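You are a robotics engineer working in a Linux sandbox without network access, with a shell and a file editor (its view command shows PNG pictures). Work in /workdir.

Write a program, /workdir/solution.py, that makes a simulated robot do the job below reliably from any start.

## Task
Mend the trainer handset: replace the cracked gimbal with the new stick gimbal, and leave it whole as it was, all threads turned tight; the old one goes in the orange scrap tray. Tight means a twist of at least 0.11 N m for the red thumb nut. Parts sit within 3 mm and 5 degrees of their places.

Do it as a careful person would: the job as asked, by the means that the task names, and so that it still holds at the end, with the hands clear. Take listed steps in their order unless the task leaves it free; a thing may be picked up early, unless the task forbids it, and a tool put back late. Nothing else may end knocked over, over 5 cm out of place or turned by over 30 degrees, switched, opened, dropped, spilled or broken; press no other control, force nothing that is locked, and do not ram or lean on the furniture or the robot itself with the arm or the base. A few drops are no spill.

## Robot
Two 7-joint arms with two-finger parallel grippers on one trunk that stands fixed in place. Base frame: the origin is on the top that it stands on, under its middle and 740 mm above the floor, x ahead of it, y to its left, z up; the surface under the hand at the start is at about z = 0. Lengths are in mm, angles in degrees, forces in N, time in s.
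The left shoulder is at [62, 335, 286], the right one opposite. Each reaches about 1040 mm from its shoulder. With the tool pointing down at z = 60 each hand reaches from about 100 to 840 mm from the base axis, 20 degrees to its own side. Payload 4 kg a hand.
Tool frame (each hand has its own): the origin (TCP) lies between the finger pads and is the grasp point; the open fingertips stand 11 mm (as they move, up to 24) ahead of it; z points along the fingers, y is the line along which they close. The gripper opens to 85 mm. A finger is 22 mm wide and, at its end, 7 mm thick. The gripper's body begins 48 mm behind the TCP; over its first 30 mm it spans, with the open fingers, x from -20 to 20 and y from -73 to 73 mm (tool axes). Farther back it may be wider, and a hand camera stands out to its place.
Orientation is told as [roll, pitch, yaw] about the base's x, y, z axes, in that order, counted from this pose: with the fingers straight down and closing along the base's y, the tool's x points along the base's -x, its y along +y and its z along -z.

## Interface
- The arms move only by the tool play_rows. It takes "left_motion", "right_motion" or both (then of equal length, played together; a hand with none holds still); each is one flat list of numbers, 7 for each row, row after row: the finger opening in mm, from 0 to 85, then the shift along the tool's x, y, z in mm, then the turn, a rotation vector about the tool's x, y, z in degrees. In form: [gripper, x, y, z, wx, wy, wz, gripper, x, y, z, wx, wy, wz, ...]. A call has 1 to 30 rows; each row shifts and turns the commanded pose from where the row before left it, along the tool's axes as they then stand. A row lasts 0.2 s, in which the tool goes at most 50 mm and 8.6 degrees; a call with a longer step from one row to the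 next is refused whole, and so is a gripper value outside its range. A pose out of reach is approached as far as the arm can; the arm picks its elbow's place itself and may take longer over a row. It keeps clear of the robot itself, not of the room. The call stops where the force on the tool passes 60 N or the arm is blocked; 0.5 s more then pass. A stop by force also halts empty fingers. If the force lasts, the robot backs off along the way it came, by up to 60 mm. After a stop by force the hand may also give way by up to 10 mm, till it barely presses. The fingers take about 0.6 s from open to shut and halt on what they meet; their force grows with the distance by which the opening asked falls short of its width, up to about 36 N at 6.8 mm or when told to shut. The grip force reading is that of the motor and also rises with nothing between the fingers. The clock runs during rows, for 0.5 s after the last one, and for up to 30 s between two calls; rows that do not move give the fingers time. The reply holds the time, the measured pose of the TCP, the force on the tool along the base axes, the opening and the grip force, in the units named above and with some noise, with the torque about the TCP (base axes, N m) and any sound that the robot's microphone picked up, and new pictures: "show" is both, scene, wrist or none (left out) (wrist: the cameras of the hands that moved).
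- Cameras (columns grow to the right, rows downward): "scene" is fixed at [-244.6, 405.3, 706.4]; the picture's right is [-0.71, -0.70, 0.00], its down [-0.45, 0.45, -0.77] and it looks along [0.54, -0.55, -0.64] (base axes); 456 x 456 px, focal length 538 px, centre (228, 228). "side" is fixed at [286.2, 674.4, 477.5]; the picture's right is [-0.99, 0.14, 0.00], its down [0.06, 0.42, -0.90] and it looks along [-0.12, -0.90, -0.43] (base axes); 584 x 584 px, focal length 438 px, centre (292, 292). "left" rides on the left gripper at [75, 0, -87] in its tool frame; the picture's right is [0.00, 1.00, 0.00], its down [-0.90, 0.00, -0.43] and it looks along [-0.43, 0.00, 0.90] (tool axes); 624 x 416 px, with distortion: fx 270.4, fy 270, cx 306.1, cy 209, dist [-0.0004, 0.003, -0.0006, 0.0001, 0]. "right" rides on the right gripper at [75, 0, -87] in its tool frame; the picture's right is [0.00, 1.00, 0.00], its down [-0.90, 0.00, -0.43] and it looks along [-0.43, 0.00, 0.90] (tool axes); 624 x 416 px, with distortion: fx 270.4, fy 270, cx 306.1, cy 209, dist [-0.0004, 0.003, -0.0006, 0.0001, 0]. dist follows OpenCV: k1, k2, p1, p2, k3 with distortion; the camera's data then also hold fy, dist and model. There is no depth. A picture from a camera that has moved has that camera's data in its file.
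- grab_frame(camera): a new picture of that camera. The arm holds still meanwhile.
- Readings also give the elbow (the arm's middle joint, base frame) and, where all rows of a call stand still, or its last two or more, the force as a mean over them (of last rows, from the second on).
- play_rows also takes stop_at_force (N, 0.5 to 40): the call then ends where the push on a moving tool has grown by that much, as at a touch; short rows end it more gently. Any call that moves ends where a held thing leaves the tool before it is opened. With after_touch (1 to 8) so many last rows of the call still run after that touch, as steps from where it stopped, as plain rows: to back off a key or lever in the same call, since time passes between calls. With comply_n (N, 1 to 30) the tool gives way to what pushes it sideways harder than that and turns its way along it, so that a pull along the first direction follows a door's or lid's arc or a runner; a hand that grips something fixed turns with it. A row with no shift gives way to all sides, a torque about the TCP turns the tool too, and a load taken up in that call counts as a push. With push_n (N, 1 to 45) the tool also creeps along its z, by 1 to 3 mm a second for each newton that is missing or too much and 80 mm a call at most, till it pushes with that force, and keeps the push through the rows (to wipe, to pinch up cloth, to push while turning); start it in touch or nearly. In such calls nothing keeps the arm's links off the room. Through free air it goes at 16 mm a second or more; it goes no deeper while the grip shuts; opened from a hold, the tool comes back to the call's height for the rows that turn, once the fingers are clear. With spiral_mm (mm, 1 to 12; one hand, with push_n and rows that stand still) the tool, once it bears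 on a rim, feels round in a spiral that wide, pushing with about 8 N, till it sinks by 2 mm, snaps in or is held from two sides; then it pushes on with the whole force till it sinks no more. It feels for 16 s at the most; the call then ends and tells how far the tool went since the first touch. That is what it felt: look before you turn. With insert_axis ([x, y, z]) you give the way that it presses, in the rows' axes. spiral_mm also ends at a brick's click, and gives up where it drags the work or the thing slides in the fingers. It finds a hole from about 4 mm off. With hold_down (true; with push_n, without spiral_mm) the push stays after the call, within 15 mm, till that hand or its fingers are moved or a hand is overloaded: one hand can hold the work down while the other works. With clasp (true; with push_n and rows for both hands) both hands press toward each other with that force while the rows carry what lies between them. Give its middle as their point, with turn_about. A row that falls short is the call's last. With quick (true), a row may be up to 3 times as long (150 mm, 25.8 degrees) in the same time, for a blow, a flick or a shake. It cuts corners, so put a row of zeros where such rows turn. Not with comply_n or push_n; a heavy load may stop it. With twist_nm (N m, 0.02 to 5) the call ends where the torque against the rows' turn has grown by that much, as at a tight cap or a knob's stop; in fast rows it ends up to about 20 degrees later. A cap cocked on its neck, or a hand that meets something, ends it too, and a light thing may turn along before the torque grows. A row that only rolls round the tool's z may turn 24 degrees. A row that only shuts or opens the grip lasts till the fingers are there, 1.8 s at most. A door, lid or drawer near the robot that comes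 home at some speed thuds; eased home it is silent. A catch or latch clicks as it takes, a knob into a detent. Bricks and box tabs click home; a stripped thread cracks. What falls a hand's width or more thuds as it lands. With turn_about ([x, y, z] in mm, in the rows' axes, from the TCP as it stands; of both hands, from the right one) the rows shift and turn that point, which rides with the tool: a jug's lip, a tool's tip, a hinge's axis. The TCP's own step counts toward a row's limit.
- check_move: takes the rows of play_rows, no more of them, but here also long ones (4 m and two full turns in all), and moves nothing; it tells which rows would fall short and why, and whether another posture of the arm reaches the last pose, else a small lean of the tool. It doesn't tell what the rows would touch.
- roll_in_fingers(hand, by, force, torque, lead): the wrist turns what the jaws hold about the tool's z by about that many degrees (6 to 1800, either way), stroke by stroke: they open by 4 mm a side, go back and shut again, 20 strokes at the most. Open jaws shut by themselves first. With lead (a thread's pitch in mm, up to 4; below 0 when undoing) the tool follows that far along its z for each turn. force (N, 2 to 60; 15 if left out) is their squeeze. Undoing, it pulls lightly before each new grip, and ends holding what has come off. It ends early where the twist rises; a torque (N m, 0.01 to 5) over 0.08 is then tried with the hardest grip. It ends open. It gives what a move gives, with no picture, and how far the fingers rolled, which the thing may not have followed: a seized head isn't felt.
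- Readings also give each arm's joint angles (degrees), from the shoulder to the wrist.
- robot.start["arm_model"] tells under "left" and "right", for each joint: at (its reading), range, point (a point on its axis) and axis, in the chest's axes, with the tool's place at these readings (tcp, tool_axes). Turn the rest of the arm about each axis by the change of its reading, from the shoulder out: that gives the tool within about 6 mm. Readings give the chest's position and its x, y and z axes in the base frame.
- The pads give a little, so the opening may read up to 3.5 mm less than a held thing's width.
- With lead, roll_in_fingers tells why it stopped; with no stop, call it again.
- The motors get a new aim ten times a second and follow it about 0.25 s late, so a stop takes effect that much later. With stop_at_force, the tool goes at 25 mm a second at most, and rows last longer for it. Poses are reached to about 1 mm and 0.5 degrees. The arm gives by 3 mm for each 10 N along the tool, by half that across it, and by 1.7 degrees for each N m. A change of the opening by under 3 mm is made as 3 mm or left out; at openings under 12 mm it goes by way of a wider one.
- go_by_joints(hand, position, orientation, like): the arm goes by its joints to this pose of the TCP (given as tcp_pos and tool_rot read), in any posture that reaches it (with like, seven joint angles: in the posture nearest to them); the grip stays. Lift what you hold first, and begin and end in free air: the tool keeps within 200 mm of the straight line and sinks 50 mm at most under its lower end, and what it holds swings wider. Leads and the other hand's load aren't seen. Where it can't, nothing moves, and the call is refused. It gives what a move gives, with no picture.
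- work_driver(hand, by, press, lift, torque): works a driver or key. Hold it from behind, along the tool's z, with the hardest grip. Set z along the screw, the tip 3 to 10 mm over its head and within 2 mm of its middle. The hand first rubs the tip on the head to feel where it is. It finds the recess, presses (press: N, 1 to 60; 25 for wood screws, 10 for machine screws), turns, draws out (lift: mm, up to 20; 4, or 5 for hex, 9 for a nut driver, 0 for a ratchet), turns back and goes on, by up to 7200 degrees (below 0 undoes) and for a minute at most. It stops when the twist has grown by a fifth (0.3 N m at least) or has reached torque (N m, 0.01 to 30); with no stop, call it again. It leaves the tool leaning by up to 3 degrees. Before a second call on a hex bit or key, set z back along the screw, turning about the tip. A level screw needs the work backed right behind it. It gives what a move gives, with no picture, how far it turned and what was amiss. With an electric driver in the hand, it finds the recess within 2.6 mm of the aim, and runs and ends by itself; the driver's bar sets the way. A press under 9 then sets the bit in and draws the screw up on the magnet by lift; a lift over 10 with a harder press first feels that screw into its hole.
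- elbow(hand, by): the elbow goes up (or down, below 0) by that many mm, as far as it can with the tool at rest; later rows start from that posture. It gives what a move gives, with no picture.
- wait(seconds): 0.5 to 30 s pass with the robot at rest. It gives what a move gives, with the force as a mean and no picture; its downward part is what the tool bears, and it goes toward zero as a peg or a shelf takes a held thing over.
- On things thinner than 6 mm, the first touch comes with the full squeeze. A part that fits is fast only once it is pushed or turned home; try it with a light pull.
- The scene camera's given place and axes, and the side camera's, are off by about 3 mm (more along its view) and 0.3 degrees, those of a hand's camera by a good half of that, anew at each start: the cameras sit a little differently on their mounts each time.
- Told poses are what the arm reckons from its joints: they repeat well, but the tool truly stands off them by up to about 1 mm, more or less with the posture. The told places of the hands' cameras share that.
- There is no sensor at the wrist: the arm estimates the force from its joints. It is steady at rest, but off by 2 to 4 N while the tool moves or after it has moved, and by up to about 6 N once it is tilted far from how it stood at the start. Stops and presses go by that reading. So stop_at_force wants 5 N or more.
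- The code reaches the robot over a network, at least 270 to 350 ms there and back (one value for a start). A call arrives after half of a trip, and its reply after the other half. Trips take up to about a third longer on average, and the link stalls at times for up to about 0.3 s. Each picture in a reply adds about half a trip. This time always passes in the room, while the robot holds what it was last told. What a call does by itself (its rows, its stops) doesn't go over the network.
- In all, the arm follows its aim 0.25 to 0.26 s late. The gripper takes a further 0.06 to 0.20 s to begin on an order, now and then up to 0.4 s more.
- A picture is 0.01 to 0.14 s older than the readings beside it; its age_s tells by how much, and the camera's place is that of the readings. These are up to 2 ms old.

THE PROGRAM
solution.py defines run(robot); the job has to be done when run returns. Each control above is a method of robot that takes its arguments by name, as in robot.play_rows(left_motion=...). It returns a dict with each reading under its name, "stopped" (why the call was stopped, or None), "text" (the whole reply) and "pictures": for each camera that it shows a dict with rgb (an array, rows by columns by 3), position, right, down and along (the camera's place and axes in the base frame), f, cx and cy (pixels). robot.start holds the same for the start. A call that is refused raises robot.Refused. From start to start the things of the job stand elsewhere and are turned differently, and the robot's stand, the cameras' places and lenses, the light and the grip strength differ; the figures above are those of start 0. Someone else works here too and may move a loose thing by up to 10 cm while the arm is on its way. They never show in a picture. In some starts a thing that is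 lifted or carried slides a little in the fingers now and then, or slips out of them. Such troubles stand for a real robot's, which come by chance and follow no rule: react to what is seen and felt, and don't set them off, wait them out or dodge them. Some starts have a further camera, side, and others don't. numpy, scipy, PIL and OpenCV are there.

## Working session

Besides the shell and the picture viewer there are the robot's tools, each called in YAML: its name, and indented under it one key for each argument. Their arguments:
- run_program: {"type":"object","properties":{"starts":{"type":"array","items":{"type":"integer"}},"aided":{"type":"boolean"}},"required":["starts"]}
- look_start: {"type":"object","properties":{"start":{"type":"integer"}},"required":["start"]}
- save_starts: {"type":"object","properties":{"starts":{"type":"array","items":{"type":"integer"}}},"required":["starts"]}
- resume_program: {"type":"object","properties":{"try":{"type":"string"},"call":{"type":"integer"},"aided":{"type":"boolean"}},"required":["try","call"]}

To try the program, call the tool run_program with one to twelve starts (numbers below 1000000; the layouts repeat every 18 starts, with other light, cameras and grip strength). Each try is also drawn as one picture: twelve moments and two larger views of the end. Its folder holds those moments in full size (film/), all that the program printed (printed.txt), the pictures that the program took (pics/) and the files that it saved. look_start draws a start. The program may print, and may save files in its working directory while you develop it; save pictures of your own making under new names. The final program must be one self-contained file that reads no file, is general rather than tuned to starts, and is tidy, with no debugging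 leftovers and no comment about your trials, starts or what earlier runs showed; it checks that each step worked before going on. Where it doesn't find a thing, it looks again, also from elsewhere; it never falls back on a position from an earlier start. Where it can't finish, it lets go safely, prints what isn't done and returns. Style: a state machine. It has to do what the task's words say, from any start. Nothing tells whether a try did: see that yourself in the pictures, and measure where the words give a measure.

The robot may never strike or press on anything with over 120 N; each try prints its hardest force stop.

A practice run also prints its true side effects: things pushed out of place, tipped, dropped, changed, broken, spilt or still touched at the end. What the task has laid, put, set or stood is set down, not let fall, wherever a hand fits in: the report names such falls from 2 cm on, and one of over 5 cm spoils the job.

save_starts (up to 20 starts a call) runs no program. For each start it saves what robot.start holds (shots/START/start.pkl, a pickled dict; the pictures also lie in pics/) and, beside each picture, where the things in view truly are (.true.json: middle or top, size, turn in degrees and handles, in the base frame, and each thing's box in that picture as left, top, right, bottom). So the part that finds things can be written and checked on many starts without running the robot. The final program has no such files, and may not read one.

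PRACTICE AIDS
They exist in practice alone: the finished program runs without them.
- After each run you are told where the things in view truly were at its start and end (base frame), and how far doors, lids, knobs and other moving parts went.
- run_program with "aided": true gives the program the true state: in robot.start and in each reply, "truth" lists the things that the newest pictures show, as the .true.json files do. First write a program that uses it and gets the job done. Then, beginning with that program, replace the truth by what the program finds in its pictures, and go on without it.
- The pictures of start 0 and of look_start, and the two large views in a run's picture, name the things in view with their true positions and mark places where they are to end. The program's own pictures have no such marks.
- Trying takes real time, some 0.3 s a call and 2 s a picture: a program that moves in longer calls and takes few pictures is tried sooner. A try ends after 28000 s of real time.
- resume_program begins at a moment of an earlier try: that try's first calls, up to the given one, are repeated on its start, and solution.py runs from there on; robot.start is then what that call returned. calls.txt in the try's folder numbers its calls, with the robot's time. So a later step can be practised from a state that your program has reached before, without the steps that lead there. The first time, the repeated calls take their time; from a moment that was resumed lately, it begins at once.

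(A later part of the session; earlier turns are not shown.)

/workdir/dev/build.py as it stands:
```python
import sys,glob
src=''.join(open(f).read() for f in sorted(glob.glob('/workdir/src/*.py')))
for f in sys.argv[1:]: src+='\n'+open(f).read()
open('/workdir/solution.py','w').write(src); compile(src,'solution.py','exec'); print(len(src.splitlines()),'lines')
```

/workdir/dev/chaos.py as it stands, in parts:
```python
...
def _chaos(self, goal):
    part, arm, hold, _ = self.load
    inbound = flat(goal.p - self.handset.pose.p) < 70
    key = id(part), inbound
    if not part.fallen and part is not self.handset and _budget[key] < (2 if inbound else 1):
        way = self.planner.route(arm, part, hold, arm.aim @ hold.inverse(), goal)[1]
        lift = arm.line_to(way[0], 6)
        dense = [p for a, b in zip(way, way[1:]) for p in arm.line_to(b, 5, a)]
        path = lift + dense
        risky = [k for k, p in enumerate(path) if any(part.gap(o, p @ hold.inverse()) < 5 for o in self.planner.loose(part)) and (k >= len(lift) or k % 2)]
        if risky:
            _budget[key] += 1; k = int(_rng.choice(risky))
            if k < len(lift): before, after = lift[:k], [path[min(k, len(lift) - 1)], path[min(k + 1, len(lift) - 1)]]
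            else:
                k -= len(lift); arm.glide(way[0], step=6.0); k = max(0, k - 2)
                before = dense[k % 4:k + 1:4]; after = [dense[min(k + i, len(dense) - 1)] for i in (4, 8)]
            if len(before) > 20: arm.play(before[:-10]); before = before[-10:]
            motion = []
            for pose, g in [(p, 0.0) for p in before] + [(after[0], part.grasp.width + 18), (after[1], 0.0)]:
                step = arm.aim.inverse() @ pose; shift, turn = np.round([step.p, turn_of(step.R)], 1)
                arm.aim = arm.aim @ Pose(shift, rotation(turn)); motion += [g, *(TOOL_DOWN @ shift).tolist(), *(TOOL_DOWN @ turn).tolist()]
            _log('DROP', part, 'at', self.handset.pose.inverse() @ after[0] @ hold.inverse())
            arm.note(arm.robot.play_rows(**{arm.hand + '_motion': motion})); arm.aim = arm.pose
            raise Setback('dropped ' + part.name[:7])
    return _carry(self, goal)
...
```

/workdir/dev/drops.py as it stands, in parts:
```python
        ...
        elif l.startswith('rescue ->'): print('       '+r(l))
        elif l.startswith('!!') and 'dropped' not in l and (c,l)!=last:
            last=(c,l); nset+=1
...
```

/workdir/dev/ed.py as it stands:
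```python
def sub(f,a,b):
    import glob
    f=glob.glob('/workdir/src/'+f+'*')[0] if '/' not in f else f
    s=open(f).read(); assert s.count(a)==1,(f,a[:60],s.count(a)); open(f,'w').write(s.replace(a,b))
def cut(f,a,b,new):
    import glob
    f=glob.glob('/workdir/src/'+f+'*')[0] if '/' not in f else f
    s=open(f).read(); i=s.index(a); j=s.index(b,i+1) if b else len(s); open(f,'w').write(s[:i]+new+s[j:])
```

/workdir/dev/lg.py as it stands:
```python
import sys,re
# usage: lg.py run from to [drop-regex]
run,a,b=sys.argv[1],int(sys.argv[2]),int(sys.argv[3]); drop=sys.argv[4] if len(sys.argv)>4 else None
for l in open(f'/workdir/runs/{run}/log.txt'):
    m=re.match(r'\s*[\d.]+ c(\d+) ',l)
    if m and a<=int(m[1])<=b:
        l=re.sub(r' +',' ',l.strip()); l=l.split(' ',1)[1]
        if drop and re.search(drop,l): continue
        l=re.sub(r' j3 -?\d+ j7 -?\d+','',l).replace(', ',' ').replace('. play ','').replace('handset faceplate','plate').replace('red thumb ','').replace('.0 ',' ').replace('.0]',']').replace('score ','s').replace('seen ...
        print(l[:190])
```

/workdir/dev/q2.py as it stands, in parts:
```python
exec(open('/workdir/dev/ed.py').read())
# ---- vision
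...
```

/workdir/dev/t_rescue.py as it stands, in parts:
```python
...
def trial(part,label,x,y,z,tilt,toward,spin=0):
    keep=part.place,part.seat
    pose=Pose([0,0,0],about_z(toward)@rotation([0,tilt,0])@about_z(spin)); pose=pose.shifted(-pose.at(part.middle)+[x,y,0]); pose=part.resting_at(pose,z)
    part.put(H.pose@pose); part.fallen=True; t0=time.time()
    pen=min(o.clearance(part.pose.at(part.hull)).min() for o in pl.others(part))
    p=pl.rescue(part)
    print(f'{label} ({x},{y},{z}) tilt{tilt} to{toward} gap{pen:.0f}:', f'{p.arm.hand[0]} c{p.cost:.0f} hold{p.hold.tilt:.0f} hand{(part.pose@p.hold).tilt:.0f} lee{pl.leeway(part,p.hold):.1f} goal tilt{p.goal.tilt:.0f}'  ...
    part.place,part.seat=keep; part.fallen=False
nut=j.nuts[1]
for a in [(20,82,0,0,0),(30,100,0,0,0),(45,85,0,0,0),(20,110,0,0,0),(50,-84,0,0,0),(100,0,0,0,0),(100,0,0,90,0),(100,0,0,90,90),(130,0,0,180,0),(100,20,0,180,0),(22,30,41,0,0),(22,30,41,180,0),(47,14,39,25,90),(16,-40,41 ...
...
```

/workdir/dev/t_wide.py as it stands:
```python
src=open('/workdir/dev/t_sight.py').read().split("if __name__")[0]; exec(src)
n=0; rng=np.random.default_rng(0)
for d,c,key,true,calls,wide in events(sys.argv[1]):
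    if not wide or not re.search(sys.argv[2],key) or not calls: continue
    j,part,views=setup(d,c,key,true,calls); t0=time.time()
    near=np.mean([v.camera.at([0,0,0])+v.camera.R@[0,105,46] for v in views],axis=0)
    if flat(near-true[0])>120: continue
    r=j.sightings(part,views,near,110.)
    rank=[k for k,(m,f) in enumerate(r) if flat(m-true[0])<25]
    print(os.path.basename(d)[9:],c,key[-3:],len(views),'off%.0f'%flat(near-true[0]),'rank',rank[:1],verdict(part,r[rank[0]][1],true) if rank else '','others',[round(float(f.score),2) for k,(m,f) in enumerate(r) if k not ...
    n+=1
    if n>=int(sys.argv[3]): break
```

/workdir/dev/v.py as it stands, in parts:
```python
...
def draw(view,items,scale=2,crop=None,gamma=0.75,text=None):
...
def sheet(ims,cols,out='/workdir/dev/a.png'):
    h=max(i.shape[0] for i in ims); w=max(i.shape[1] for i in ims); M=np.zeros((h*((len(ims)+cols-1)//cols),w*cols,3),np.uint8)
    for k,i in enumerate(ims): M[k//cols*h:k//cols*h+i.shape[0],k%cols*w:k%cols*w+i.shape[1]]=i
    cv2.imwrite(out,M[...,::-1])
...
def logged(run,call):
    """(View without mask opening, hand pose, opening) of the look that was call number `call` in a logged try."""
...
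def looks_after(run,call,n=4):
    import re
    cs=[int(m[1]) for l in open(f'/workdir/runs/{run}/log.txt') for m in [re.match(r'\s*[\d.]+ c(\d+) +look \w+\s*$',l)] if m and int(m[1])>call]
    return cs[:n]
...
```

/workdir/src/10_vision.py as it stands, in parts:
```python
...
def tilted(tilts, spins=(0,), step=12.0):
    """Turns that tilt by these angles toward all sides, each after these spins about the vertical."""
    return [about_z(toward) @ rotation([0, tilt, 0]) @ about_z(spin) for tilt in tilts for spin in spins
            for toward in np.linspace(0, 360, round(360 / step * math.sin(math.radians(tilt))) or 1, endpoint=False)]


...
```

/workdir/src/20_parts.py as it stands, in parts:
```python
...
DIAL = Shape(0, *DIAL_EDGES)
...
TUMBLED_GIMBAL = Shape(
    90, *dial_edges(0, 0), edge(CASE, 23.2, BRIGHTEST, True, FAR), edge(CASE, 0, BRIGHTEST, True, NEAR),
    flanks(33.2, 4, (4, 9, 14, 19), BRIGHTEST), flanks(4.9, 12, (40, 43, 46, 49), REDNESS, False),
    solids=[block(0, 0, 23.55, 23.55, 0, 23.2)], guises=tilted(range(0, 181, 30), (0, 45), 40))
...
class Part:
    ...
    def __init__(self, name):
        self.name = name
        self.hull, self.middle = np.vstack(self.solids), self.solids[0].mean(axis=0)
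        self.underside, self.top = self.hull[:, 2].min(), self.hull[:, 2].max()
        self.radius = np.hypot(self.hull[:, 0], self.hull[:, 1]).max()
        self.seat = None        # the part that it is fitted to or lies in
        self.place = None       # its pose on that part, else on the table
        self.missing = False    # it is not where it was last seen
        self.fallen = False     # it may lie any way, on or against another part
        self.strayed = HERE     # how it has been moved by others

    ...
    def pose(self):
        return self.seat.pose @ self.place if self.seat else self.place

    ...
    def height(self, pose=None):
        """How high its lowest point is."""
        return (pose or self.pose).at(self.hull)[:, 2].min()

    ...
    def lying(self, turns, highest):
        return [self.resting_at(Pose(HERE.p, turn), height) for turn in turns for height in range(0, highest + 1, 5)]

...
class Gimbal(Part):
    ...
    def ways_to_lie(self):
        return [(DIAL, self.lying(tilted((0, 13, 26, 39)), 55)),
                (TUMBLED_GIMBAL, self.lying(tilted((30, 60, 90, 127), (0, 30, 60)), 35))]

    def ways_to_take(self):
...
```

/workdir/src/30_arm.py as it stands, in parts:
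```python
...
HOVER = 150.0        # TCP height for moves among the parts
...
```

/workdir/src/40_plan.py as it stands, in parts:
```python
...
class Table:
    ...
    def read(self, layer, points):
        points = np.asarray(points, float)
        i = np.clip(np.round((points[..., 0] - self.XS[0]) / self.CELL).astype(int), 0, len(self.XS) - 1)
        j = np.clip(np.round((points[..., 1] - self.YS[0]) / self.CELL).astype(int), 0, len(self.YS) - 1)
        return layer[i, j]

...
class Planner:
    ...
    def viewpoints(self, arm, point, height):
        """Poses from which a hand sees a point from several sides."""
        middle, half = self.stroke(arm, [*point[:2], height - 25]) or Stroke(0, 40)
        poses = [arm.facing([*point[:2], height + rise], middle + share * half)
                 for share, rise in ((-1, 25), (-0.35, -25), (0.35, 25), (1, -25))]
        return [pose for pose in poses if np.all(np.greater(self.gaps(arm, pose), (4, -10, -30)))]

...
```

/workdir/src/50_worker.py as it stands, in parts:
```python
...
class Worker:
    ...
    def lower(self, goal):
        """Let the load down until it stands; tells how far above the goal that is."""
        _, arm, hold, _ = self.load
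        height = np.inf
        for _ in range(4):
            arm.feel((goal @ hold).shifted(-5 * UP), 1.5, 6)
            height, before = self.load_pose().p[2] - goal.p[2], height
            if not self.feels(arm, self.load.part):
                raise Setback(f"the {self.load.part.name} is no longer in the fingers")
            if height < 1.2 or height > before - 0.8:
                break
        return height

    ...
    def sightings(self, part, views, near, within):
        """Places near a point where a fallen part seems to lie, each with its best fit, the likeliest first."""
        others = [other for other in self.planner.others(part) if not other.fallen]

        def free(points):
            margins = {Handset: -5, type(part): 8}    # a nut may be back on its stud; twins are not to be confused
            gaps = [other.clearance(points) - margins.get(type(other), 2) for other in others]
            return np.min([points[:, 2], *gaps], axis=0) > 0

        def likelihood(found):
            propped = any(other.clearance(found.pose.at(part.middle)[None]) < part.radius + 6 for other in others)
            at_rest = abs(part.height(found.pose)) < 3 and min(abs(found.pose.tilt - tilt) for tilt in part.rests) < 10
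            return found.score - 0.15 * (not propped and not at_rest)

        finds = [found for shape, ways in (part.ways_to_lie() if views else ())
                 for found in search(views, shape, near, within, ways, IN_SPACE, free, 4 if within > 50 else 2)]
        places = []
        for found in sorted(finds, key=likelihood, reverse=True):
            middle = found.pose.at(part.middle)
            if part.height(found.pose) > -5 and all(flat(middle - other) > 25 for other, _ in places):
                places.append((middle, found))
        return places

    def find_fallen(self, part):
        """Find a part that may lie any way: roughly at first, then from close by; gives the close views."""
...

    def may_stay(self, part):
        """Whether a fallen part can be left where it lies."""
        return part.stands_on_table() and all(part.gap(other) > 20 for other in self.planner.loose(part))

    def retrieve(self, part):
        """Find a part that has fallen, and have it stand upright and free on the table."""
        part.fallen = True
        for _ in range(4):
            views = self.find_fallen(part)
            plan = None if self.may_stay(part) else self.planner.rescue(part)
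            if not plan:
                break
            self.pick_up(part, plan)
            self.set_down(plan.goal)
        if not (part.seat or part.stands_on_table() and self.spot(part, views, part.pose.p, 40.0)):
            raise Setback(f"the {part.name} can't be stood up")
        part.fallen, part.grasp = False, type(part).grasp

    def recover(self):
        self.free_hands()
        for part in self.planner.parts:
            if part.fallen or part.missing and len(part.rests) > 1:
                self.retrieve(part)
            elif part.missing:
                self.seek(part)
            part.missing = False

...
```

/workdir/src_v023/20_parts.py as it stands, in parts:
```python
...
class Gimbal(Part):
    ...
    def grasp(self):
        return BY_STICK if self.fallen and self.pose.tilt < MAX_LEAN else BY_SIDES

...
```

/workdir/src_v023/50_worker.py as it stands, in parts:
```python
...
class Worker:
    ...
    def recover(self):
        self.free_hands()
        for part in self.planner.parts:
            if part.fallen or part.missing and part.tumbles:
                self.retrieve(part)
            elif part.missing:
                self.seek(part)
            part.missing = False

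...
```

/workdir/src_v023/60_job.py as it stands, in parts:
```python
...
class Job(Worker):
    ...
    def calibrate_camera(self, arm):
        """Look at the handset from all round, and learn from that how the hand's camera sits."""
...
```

View /workdir/dev/a.png

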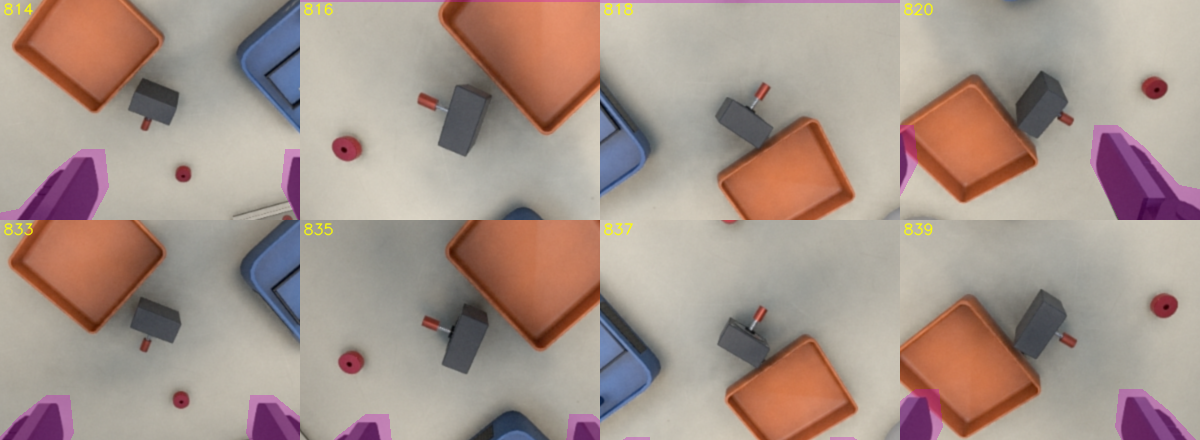

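```bash
cd /workdir && python dev/lg.py 023_start5 509 602 'travel|look (left|right)$|go_b|TRUE (nut|blue|plate|stick)' | cut -c1-170 | head -50; python - <<'E'
exec(open('/workdir/dev/v.py').read())
ims=[]
for call in (523,):
    for c in looks_after('023_start5',call,4):
        v=logged('023_start5',c)[0]; ims.append(draw(v,[],1,None,text=str(c)))
sheet(ims,2)
E
```

```text
c509 r 1 [283.4 -120.2 150.4] [0.1 0 3.1] F [0 -0.2 0] M -0.08 w 85.1
c512 l 1 [282.9 -140.4 150.1] [-0.3 -30.3 89.8] F [-0.5 1.1 -1.8] M -0.03 w 62.4
c513 l 19 [12] [282.6 -140.8 59.4] [-0.3 -30.4 89.7] F [-1.6 0.8 -0.8] M 0.08 w 62.4
c514 l 1 [12] [282.6 -140.8 59.4] [-0.3 -30.3 89.7] F [-1.6 0.9 -0.9] M 0.1 w 62.4
c515 l 5 [12] [283.4 -129.6 40.3] [-0.3 -30.4 89.7] F [-1.3 1.3 -1.4] M -0.06 w 62.4
c516 l 1 [282.7 -129.3 40.5] [0 -30 89.6] F [-0.9 0.4 -1.5] M -0.02 w 48.0
c517 TRUE cracked gimbal [282 -134 24] y146 t90
c517 fit GIMBAL <281 -108.9 24.4 y-89.9 t91.7> d [-0.4 -1.8 1.2] [-0.5 1.7 0. ] s0.59 v0.85
c517 set_down <175 -185 8.2 y-59.8 t20.0>
c517 carry <175 -185 8.2 y-59.8 t20.0>
c518 l 8 [282.7 -130 84.7] [0 -30 89.6] F [-1 -0.8 -1.7] M -0.11 w 48.0
c519 l 12 [170.9 -177.9 48.9] [0.1 40.3 120.3] F [-2 1.6 -2.2] M 0.21 w 48.0
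c519 lower <175 -185 8.2 y-59.8 t20.0>
c520 l 13 [6] [170.9 -178.2 34.2] [0.2 40.6 120.4] F [-3.3 1.4 0.3] M 0.28 w 48 STOP stopped in row 13 (left hand): the force on the tool changed by as much as was asked;
c520 lower -> 0.17
c520 release <175 -185 8.2 y-59.8 t20.0>
c521 l 1 [170.9 -178.3 34.3] [-0.1 39.9 120.2] F [-2.6 0.7 -0.2] M 0.29 w 61.4
c522 l 4 [170.6 -178 56.2] [-0.1 39.9 120.2] F [-1.5 0.7 -1.8] M 0.13 w 61.4
c523 l 4 [171.4 -179 150.4] [0.1 40 120.1] F [-2.7 2.3 -0.7] M 0.1 w 61.4
c523 find_fallen cracked gimbal
c525 TRUE cracked gimbal [180 -193 26] y-60 t0
c531 search DIAL within 110 <179.3 -192 -6.3 y0 t1.8> 0.78 <261.9 -56.9 23.2 y-112.3 t47.6> 0.24 <173.7 -204 36.1 y0 t5.9> 0.23
c531 search TUMBLED_GIMBAL within 110 <179 -191.6 18.3 y3.3 t174.3> 0.72 <179.9 -189.4 -5.3 y-59 t5.9> 0.70 <182.3 -192.1 -4 y122.3 t10.6> 0.65
c539 search DIAL within 110 <297.1 -43.4 21.9 y111.7 t46.9> 0.29 <293.7 -28.8 19.1 y-57.4 t32.5> 0.23 <322.1 -17.1 24.6 y35.7 t36.9> 0.15
c539 search TUMBLED_GIMBAL within 110 <293.7 -31.3 37.4 y-26.3 t157.0> 0.42 <304 -27 32.5 y-137.1 t136.5> 0.40 <332.5 -16.4 34.6 y-9.7 t140.1> 0.39
c547 search DIAL within 110 <258.6 45.8 37.6 y133.7 t33.1> 0.42 <262.4 59.8 37 y-132 t43.7> 0.29 <294.8 -31.9 15.6 y154.4 t37.5> 0.20
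c547 search TUMBLED_GIMBAL within 110 <274.9 -75.3 33.5 y154.1 t111.5> 0.40 <224.1 35 50.5 y94.9 t88.7> 0.36 <272 -33.6 31 y86.9 t104.2> 0.35
c552 l 1 [254.1 50 150.1] [-0.1 0 75.4] F [-0.9 0.1 -2.6] M 0.04 w 61.4
c556 search DIAL within 25 <265 33.9 69.8 y-172.6 t34.5> 0.32 <234.7 48.6 36.2 y-84.9 t16.4> 0.26
c556 search TUMBLED_GIMBAL within 25 <230.6 44.6 67.9 y4.6 t161.1> 0.35 <247.3 44.5 62.1 y-18.9 t92.2> 0.33 <232.9 79.6 62.6 y-141.3 t102.5> 0.31
c557 l 1 [254 50 150.8] [0.1 0.1 -95.3] F [-2.5 0.3 -3] M 0.05 w 61.4
c565 search DIAL within 110 <0.7 -65.8 44.3 y77.6 t39.5> 0.37 <-6.7 -54.4 20.4 y76.7 t38.2> 0.35 <-62.6 -41.2 66.2 y77.9 t52.8> 0.26
c565 search TUMBLED_GIMBAL within 110 <-7.5 -12.3 33.3 y171.7 t123.1> 0.37 <-10 -5.9 34 y-176.2 t157.3> 0.33 <-5.5 2.5 35.1 y138.3 t152.8> 0.33
c569 search DIAL within 110 <196.9 -259.2 64.5 y138.1 t21.8> 0.58 <286.1 -264.9 65.7 y150.8 t39.2> 0.34 <264.3 -311.9 46 y-154.3 t11.2> 0.14
c569 search TUMBLED_GIMBAL within 110 <266.6 -244.1 71.2 y-36.3 t96.5> 0.39 <282.6 -245.5 73.2 y-48.4 t94.9> 0.35 <285.4 -285.3 43.5 y-97.1 t119.2> 0.33
c574 l 1 [194 -256 149.6] [0.1 -0.1 117.7] F [-1.1 0.1 -2.5] M 0.13 w 61.4
c578 search DIAL within 25 <162.1 -243.8 43.9 y39.8 t42.6> 0.13 <159.6 -283.1 68 y38 t37.3> 0.05
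c578 search TUMBLED_GIMBAL within 25 <202.6 -234.8 39.9 y122.6 t83.4> 0.32 <200.8 -238.3 35.7 y158.2 t66.3> 0.22 <198.7 -238.1 36.3 y160.2 t83.9> 0.21
c579 l 1 [193.7 -255.2 150] [0.1 -0.1 -107.1] F [-1.9 0.6 -1.8] M 0.09 w 61.4
c587 search DIAL within 110 <338.6 -202.7 4.6 y37.1 t36.4> 0.19 <333.4 -254 10.1 y-39 t39.2> 0.18 <331.5 -220.7 27 y38.1 t37.8> 0.14
c587 search TUMBLED_GIMBAL within 110 <348 -271.1 35.3 y-47.8 t143.9> 0.21 <337.1 -273.8 26 y-103.4 t75.5> 0.18 <300 -273.6 37.8 y78.9 t83.5> 0.17
c590 spot cracked gimbal (.)
c590 spot -> True
c598 search DIAL within 110 <180.1 -192.2 -0.9 y0.0> 0.98 <259.2 -62.2 28.7 y-113.2 t42.8> 0.30 <295.6 -248.6 11.4 y-133.7 t35.7> 0.14
c598 search TUMBLED_GIMBAL within 110 <180.3 -192.3 23.6 y119.1 t178.7> 1.00 <180.2 -192.2 -0 y-59.5> 1.00 <180.2 -192.2 0 y120.5> 0.99
c602 search DIAL within 25 <180 -192.4 -1.1 y-0.0> 0.98 <210.2 -184.8 65.1 y-165.8 t29.9> 0.20
c602 search TUMBLED_GIMBAL within 25 <180.3 -192.5 23.5 y95 t178.3> 1.00 <180.2 -192.6 23.5 y148.8 t177.7> 0.99 <180 -192 23.7 y171.4 t178.2> 0.99
c602 find_fallen -> (.,.,.,.,.,.)
c602 may_stay cracked gimbal
c602 may_stay -> True
```

View /workdir/dev/a.png

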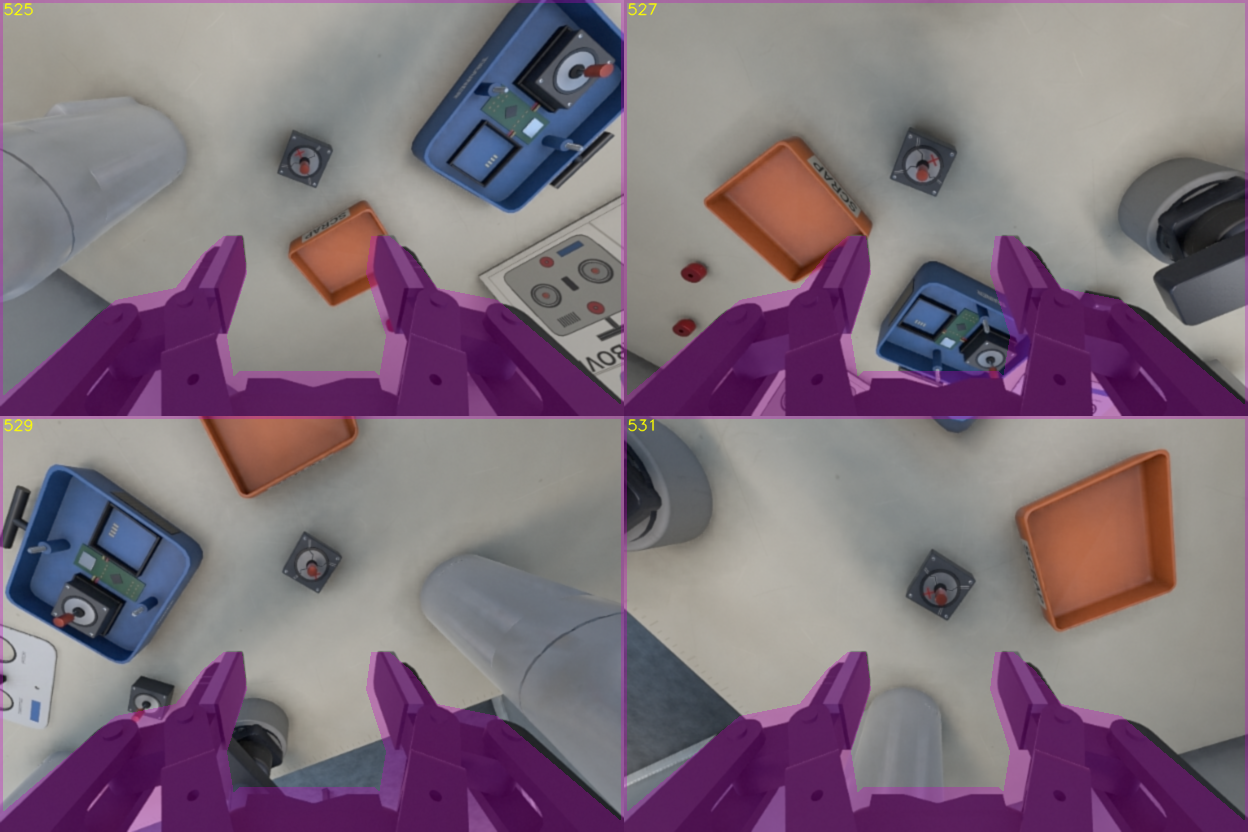

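```bash
cd /workdir && python - <<'E'
exec(open('dev/ed.py').read())
sub('20',"""        return [(DIAL, self.lying(tilted((0, 13, 26, 39)), 55)),
""","""        return [(DIAL, self.lying(tilted((0, 13, 26, 39)), 55)),
                (TUMBLED_GIMBAL, self.lying(tilted(self.rests, step=6), 5)),
""")
sub('50',"part.height(found.pose) > -5 and","part.height(found.pose) > -5 - views[0].doubt and")
sub('50',"part.missing and len(part.rests) > 1","part.missing and part.tumbles")
sub('20',"""        self.seat = None        # the part""","""        self.tumbles = len(self.rests) > 1
        self.seat = None        # the part""")
sub('50',"""        for _ in range(4):
            views = self.find_fallen(part)""","""        for _ in range(5):
            views = self.find_fallen(part)""")
sub('60',"""    def may_stay(self, part):
""","""    def retrieve(self, part):
        for arm in self.arms:
            if part.tumbles and arm.mount is None and len(self.planner.viewpoints(arm, self.handset.pose.p, HOVER)) > 2:
                with contextlib.suppress(Setback):
                    self.calibrate_camera(arm)
        super().retrieve(part)

    def may_stay(self, part):
""")
sub('dev/t_rescue.py',"part.fallen=False\n","part.fallen=False; part.grasp=type(part).grasp\n")
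sub('dev/t_rescue.py',"goal tilt{p.goal.tilt:.0f}'","w{part.grasp.width:.0f} goal tilt{p.goal.tilt:.0f} hand{(p.goal@p.hold).tilt:.0f} {p.goal.p[:2].round()}'")
E
(timeout 500 python dev/t_wide.py '023_start13' gimbal 3 > /tmp/a2.txt 2>&1; timeout 400 python dev/t_sight.py '023_start' gimbal >> /tmp/a2.txt 2>&1 ) & timeout 550 python dev/t_rescue.py 8 0; wait; cat /tmp/a2.txt
```

```text
nut (20,82,0) tilt0 to0 gap-3: NONE 5s
nut (30,100,0) tilt0 to0 gap6: r c29 hold0 hand0 lee3.3 w22 goal tilt0 hand0 [385. -80.] 1s
nut (45,85,0) tilt0 to0 gap1: NONE 3s
nut (20,110,0) tilt0 to0 gap6: r c27 hold0 hand0 lee3.6 w22 goal tilt0 hand0 [385. -80.] 1s
nut (50,-84,0) tilt0 to0 gap1: r c78 hold0 hand0 lee5.0 w22 goal tilt0 hand0 [385. -80.] 1s
nut (100,0,0) tilt0 to0 gap-1: r c41 hold0 hand0 lee5.0 w22 goal tilt0 hand0 [385. -80.] 1s
nut (100,0,0) tilt90 to0 gap1: l c189 hold60 hand30 lee3.5 w22 goal tilt20 hand40 [ 400. -155.] 1s
nut (100,0,0) tilt90 to90 gap-1: r c35 hold90 hand0 lee3.4 w14 goal tilt90 hand0 [ 415. -185.] 2s
nut (130,0,0) tilt180 to0 gap29: r c183 hold140 hand40 lee3.4 w22 goal tilt100 hand40 [ 400. -140.] 1s
nut (100,20,0) tilt180 to0 gap-0: r c125 hold170 hand10 lee2.3 w22 goal tilt130 hand40 [ 385. -275.] 4s
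nut (22,30,41) tilt0 to0 gap-0: r c45 hold0 hand0 lee2.7 w22 goal tilt0 hand0 [385. -80.] 1s
nut (22,30,41) tilt180 to0 gap-0: r c139 hold170 hand10 lee2.7 w22 goal tilt130 hand40 [385. -80.] 3s
nut (47,14,39) tilt25 to90 gap-1: r c94 hold10 hand15 lee2.6 w22 goal tilt0 hand10 [385. -80.] 1s
nut (16,-40,41) tilt90 to45 gap-1: r c205 hold50 hand40 lee2.6 w22 goal tilt10 hand40 [ 430. -275.] 1s
nut (140,30,0) tilt28 to45 gap39: l c114 hold0 hand28 lee4.0 w22 goal tilt0 hand0 [385. -80.] 1s
gim (47,0,14) tilt20 to0 gap-8: r c84 hold0 hand20 lee11.1 w10 goal tilt0 hand0 [385. -80.] 2s
gim (0,0,14) tilt0 to0 gap-8: r c50 hold0 hand0 lee11.1 w10 goal tilt0 hand0 [385. -80.] 2s
gim (20,40,14) tilt30 to90 gap-8: r c100 hold0 hand30 lee4.7 w10 goal tilt0 hand0 [385. -80.] 2s
gim (47,10,20) tilt90 to90 gap-2: r c195 hold50 hand40 lee4.5 w48 goal tilt10 hand40 [ 415. -185.] 1s
gim (0,-30,14) tilt90 to0 gap-8: r c72 hold90 hand0 lee5.5 w24 goal tilt90 hand0 [385. -80.] 2s
gim (115,0,0) tilt90 to0 gap13: l c218 hold50 hand40 lee5.4 w48 goal tilt10 hand40 [ 385. -110.] 1s
gim (115,0,0) tilt90 to90 gap1: r c37 hold90 hand0 lee5.5 w24 goal tilt90 hand0 [ 385. -110.] 2s
gim (130,0,0) tilt127 to0 gap16: l c190 hold90 hand37 lee5.5 w48 goal tilt50 hand40 [ 400. -140.] 1s
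gim (115,0,0) tilt127 to90 gap1: NONE 1s
gim (113,0,0) tilt0 to0 gap0: r c36 hold0 hand0 lee11.1 w10 goal tilt0 hand0 [ 385. -110.] 1s
gim (0,-96,0) tilt0 to0 gap-2: r c81 hold0 hand0 lee10.7 w10 goal tilt0 hand0 [385. 235.] 1s
gim (0,-100,0) tilt40 to-90 gap0: r c212 hold0 hand40 lee2.5 w48 goal tilt0 hand0 [385. -80.] 1s
gim (100,0,0) tilt35 to0 gap2: l c145 hold0 hand35 lee11.1 w10 goal tilt0 hand0 [385. -80.] 1s
13 820 bal 4 off74 rank [0] ok  e1.0 t91/90 s0.91 others [0.37, 0.24] 24s
13 839 bal 4 off24 rank [0] ok  e0.7 t90/90 s0.88 others [0.28, 0.28] 16s
13 908 bal 4 off24 rank [0] ok  e0.6 t90/90 s0.87 others [0.27, 0.24] 17s
023_start10 552 bal 4 [ 197. -195.   24.] ok  e0.8 t90/90 s0.93 6s
023_start10 582 bal 4 [   0. -196.   26.] ok  e1.1 t0/0 s0.96 5s
023_start10 655 bal 4 [240. -70.  49.] ok  e0.8 t0/0 s0.95 5s
023_start10 687 bal 4 [ 174. -201.   26.] ok  e1.5 t0/0 s0.97 5s
023_start10 720 bal 4 [243. -88.  44.] ok  e1.1 t12/12 s0.96 5s
023_start10 752 bal 4 [ 174. -201.   26.] ok  e1.4 t0/0 s0.98 5s
023_start13 829 bal 4 [ 277. -157.   24.] ok  e0.7 t91/90 s0.94 5s
023_start13 1403 bal 4 [ 277. -157.   24.] ok  e0.4 t90/90 s0.93 5s
023_start13 1429 bal 4 [ 277. -157.   24.] ok  e1.6 t90/90 s0.95 5s
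023_start13 1501 bal 4 [ 277. -157.   24.] ok  e1.3 t90/90 s0.97 5s
023_start5 508 bal 4 [ 282. -134.   24.] ok  e1.0 t90/90 s0.89 6s
023_start5 556 bal 4 [ 180. -193.   26.] BAD e26.7 t6/0 s0.47 5s
023_start5 578 bal 4 [ 180. -193.   26.] BAD e3.2 t1/0 s0.75 6s
023_start5 602 bal 7 [ 180. -193.   26.] ok  e0.8 t0/0 s0.99 9s
023_start5 658 bal 4 [277. -21.  49.] ok  e0.9 t0/0 s0.96 5s
023_start5 690 bal 4 [115. 129.  26.] ok  e0.7 t0/0 s0.98 6s
023_start5 723 bal 4 [163. 161.  19.] ok  e1.7 t124/124 s0.99 6s
023_start5 754 bal 4 [102. 179.  26.] ok  e0.7 t0/0 s0.98 6s
023_start8 535 bal 4 [255. -45.  26.] ok  e0.7 t0/0 s0.96 6s
023_start8 567 bal 4 [385. -81.  26.] ok  e0.7 t0/0 s0.98 6s
023_start8 641 bal 4 [382. 223.  24.] ok  e1.2 t90/90 s0.96 6s
```

```bash
cd /workdir && (python dev/t_plan.py 0 1 2 3 22 5 6 7 8 > /tmp/p1.txt 2>&1 &); python dev/t_plan.py 9 10 11 12 13 14 15 16 17 > /tmp/p2.txt 2>&1; sleep 25; cat /tmp/p1.txt /tmp/p2.txt | cut -c1-330
```

```text
0 w[6. 9.] MORE6 main right w9 y0 vp4424 0/140 c68@[324. -20.] 0/140 c77@[ 30. 163.] | face r c72 lean0 [295. 175.] | crac r c31 lean0 [ 334. -306.] | new  r c84 lean10 [145.  70.] | new  r c46 lean0 [ 292. -110.] 17s
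1 w[96. 98.] | hand r c35 lean0 [213. -29.] MORE8 main left w27 y0 vp4444 0/110 c65@[ 144. -201.] 0/140 c47@[155. 129.] | face l c126 lean0 [355. 280.] | crac l c21 lean0 [ 221. -293.] | new  l c31 lean0 [212. -76.] 13s
2 w[inf inf] | hand r c48 lean0 [257. 285.] MORE5 main right w15 y0 vp4440 0/140 c89@[-168.   33.] 0/140 c71@[-344.  259.] | face r c78 lean0 [235.  25.] | crac r c204 lean0 [115. 145.] | crac l c112 lean10 [ 45. 528.] | new  l c192 lean30 [ 85. 145.] | new  r c70 lean0 [223. 318.] 21s
3 w[inf 14.] MORE8 main right w14 y0 vp4444 0/110 c66@[158. 119.] 0/140 c79@[ 99. 194.] | face r c143 lean0 [ 400. -155.] | crac r c111 lean0 [160. -50.] | crac l c35 lean0 [ 186. -193.] | new  l c235 lean30 [220. 340.] | new  r c56 lean0 [176. 125.] 21s
22 w[117. 104.] | hand l c35 lean0 [205.  43.] MORE8 main left w24 y0 vp4444 0/140 c89@[ 98. 154.] 0/140 c78@[ 268. -156.] | face l c125 lean0 [370. 385.] | crac l c21 lean0 [ 190. -168.] | new  r c64 lean0 [325. 190.] | new  l c59 lean0 [192.  -2.] 19s
5 w[5. 7.] MORE8 main right w7 y0 vp4444 0/140 c74@[297.  93.] 0/140 c81@[388.  40.] | face r c78 lean0 [250. 265.] | crac r c26 lean0 [ 321. -225.] | new  r c59 lean0 [295. -34.] 12s
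6 w[inf inf] | hand r c63 lean10 [ 313. -485.] MORE5 main right w29 y0 vp4404 0/100 c47@[175. -91.] 0/130 c74@[ 277. -117.] | face r c69 lean0 [ 415. -695.] | crac r c23 lean0 [ 482. -369.] | new  r c26 lean0 [ 358. -473.] 10s
7 w[inf inf] | hand r c34 lean0 [223.  -9.] MORE8 main right w19 y0 vp4444 0/130 c61@[-183.   33.] 0/140 c52@[-150.  135.] | face r c139 lean0 [ 550. -350.] | crac r c41 lean0 [ 297. -249.] | new  r c32 lean0 [260. -38.] 14s
8 w[8. 5.] MORE7 main right w5 y0 vp4444 0/140 c39@[   9. -166.] 0/140 c59@[-177.   39.] | face r c128 lean0 [ 520. -350.] | crac r c29 lean0 [ 251. -174.] | new  r c27 lean0 [255.  45.] 12s
9 w[7. 6.] MORE8 main left w7 y0 vp4444 0/140 c60@[184.  76.] 0/140 c65@[285. 119.] | face l c85 lean0 [325. 475.] | crac l c26 lean0 [ 222. -147.] | new  l c118 lean10 [205. -20.] | new  l c27 lean0 [312.  81.] 18s
10 w[8. 5.] MORE7 main left w8 y0 vp4424 0/140 c58@[179. -59.] 0/140 c62@[ 45. 180.] | face l c76 lean0 [340. 205.] | crac l c34 lean0 [ 252. -330.] | new  l c44 lean0 [244. -89.] 12s
11 w[15. inf] MORE6 main left w15 y0 vp4404 0/110 c54@[ -24. -217.] 0/140 c72@[ 79. 177.] | face l c131 lean0 [340. 220.] | crac l c132 lean0 [340.  -5.] | crac r c57 lean0 [ 341. -345.] | new  l c52 lean0 [ 220. -194.] 20s
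12 w[19.  5.] MORE5 main left w19 y0 vp4444 0/140 c67@[190.  59.] 0/140 c68@[-181.  208.] | face l c74 lean0 [355. 385.] | crac l c25 lean0 [ 151. -131.] | new  l c165 lean30 [265. 550.] | new  l c41 lean0 [268. 102.] 20s
13 w[6. 7.] MORE9 main left w6 y0 vp4444 0/140 c65@[  31. -158.] 0/140 c82@[-230.  267.] | face l c101 lean0 [ 385. -185.] | crac l c25 lean0 [ 186. -175.] | new  l c33 lean0 [316.  12.] 12s
14 w[97. 96.] | hand l c32 lean0 [212. -36.] MORE8 main right w27 y0 vp4404 0/130 c75@[-171.   20.] 0/140 c81@[-157.  -55.] | face r c153 lean0 [ 295. -515.] | crac r c24 lean0 [ 376. -309.] | new  r c39 lean0 [195. -79.] 13s
15 w[41. 58.] MORE8 main left w41 y0 vp4444 0/100 c51@[183.  -6.] 0/140 c65@[ 191. -106.] | face l c93 lean0 [340. 190.] | crac l c22 lean0 [ 411. -117.] | new  l c78 lean0 [219. -72.] 12s
16 w[ 9. 83.] MORE6 main left w9 y0 vp4442 0/140 c32@[-106. -161.] 0/140 c68@[-185.  -78.] | face l c70 lean0 [445. 145.] | crac r c62 lean0 [256. 337.] | new  r c115 lean0 [295. 190.] | new  l c54 lean0 [281.  24.] 15s
17 w[16. 24.] MORE6 main right w24 y0 vp4444 0/120 c75@[185.  41.] 0/140 c45@[-178.  118.] | face r c137 lean0 [ 445. -425.] | crac r c44 lean0 [ 299. -270.] | new  r c34 lean0 [233. -95.] 11s
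```

```bash
cd /workdir && sed -i 's/_budget\[key\] < (2 if inbound else 1)/_budget[key] < (2 if inbound else 1) - (part is self.plate)/' dev/chaos.py && sed -i "s/raise Setback('dropped ' + part.name\[:7\])/raise Setback('d')/" dev/chaos.py && sed -i "s/'dropped' not in l/l!='!! d'/" dev/drops.py && python dev/build.py dev/shim.py dev/chaos.py
```

```text
2117 lines
```

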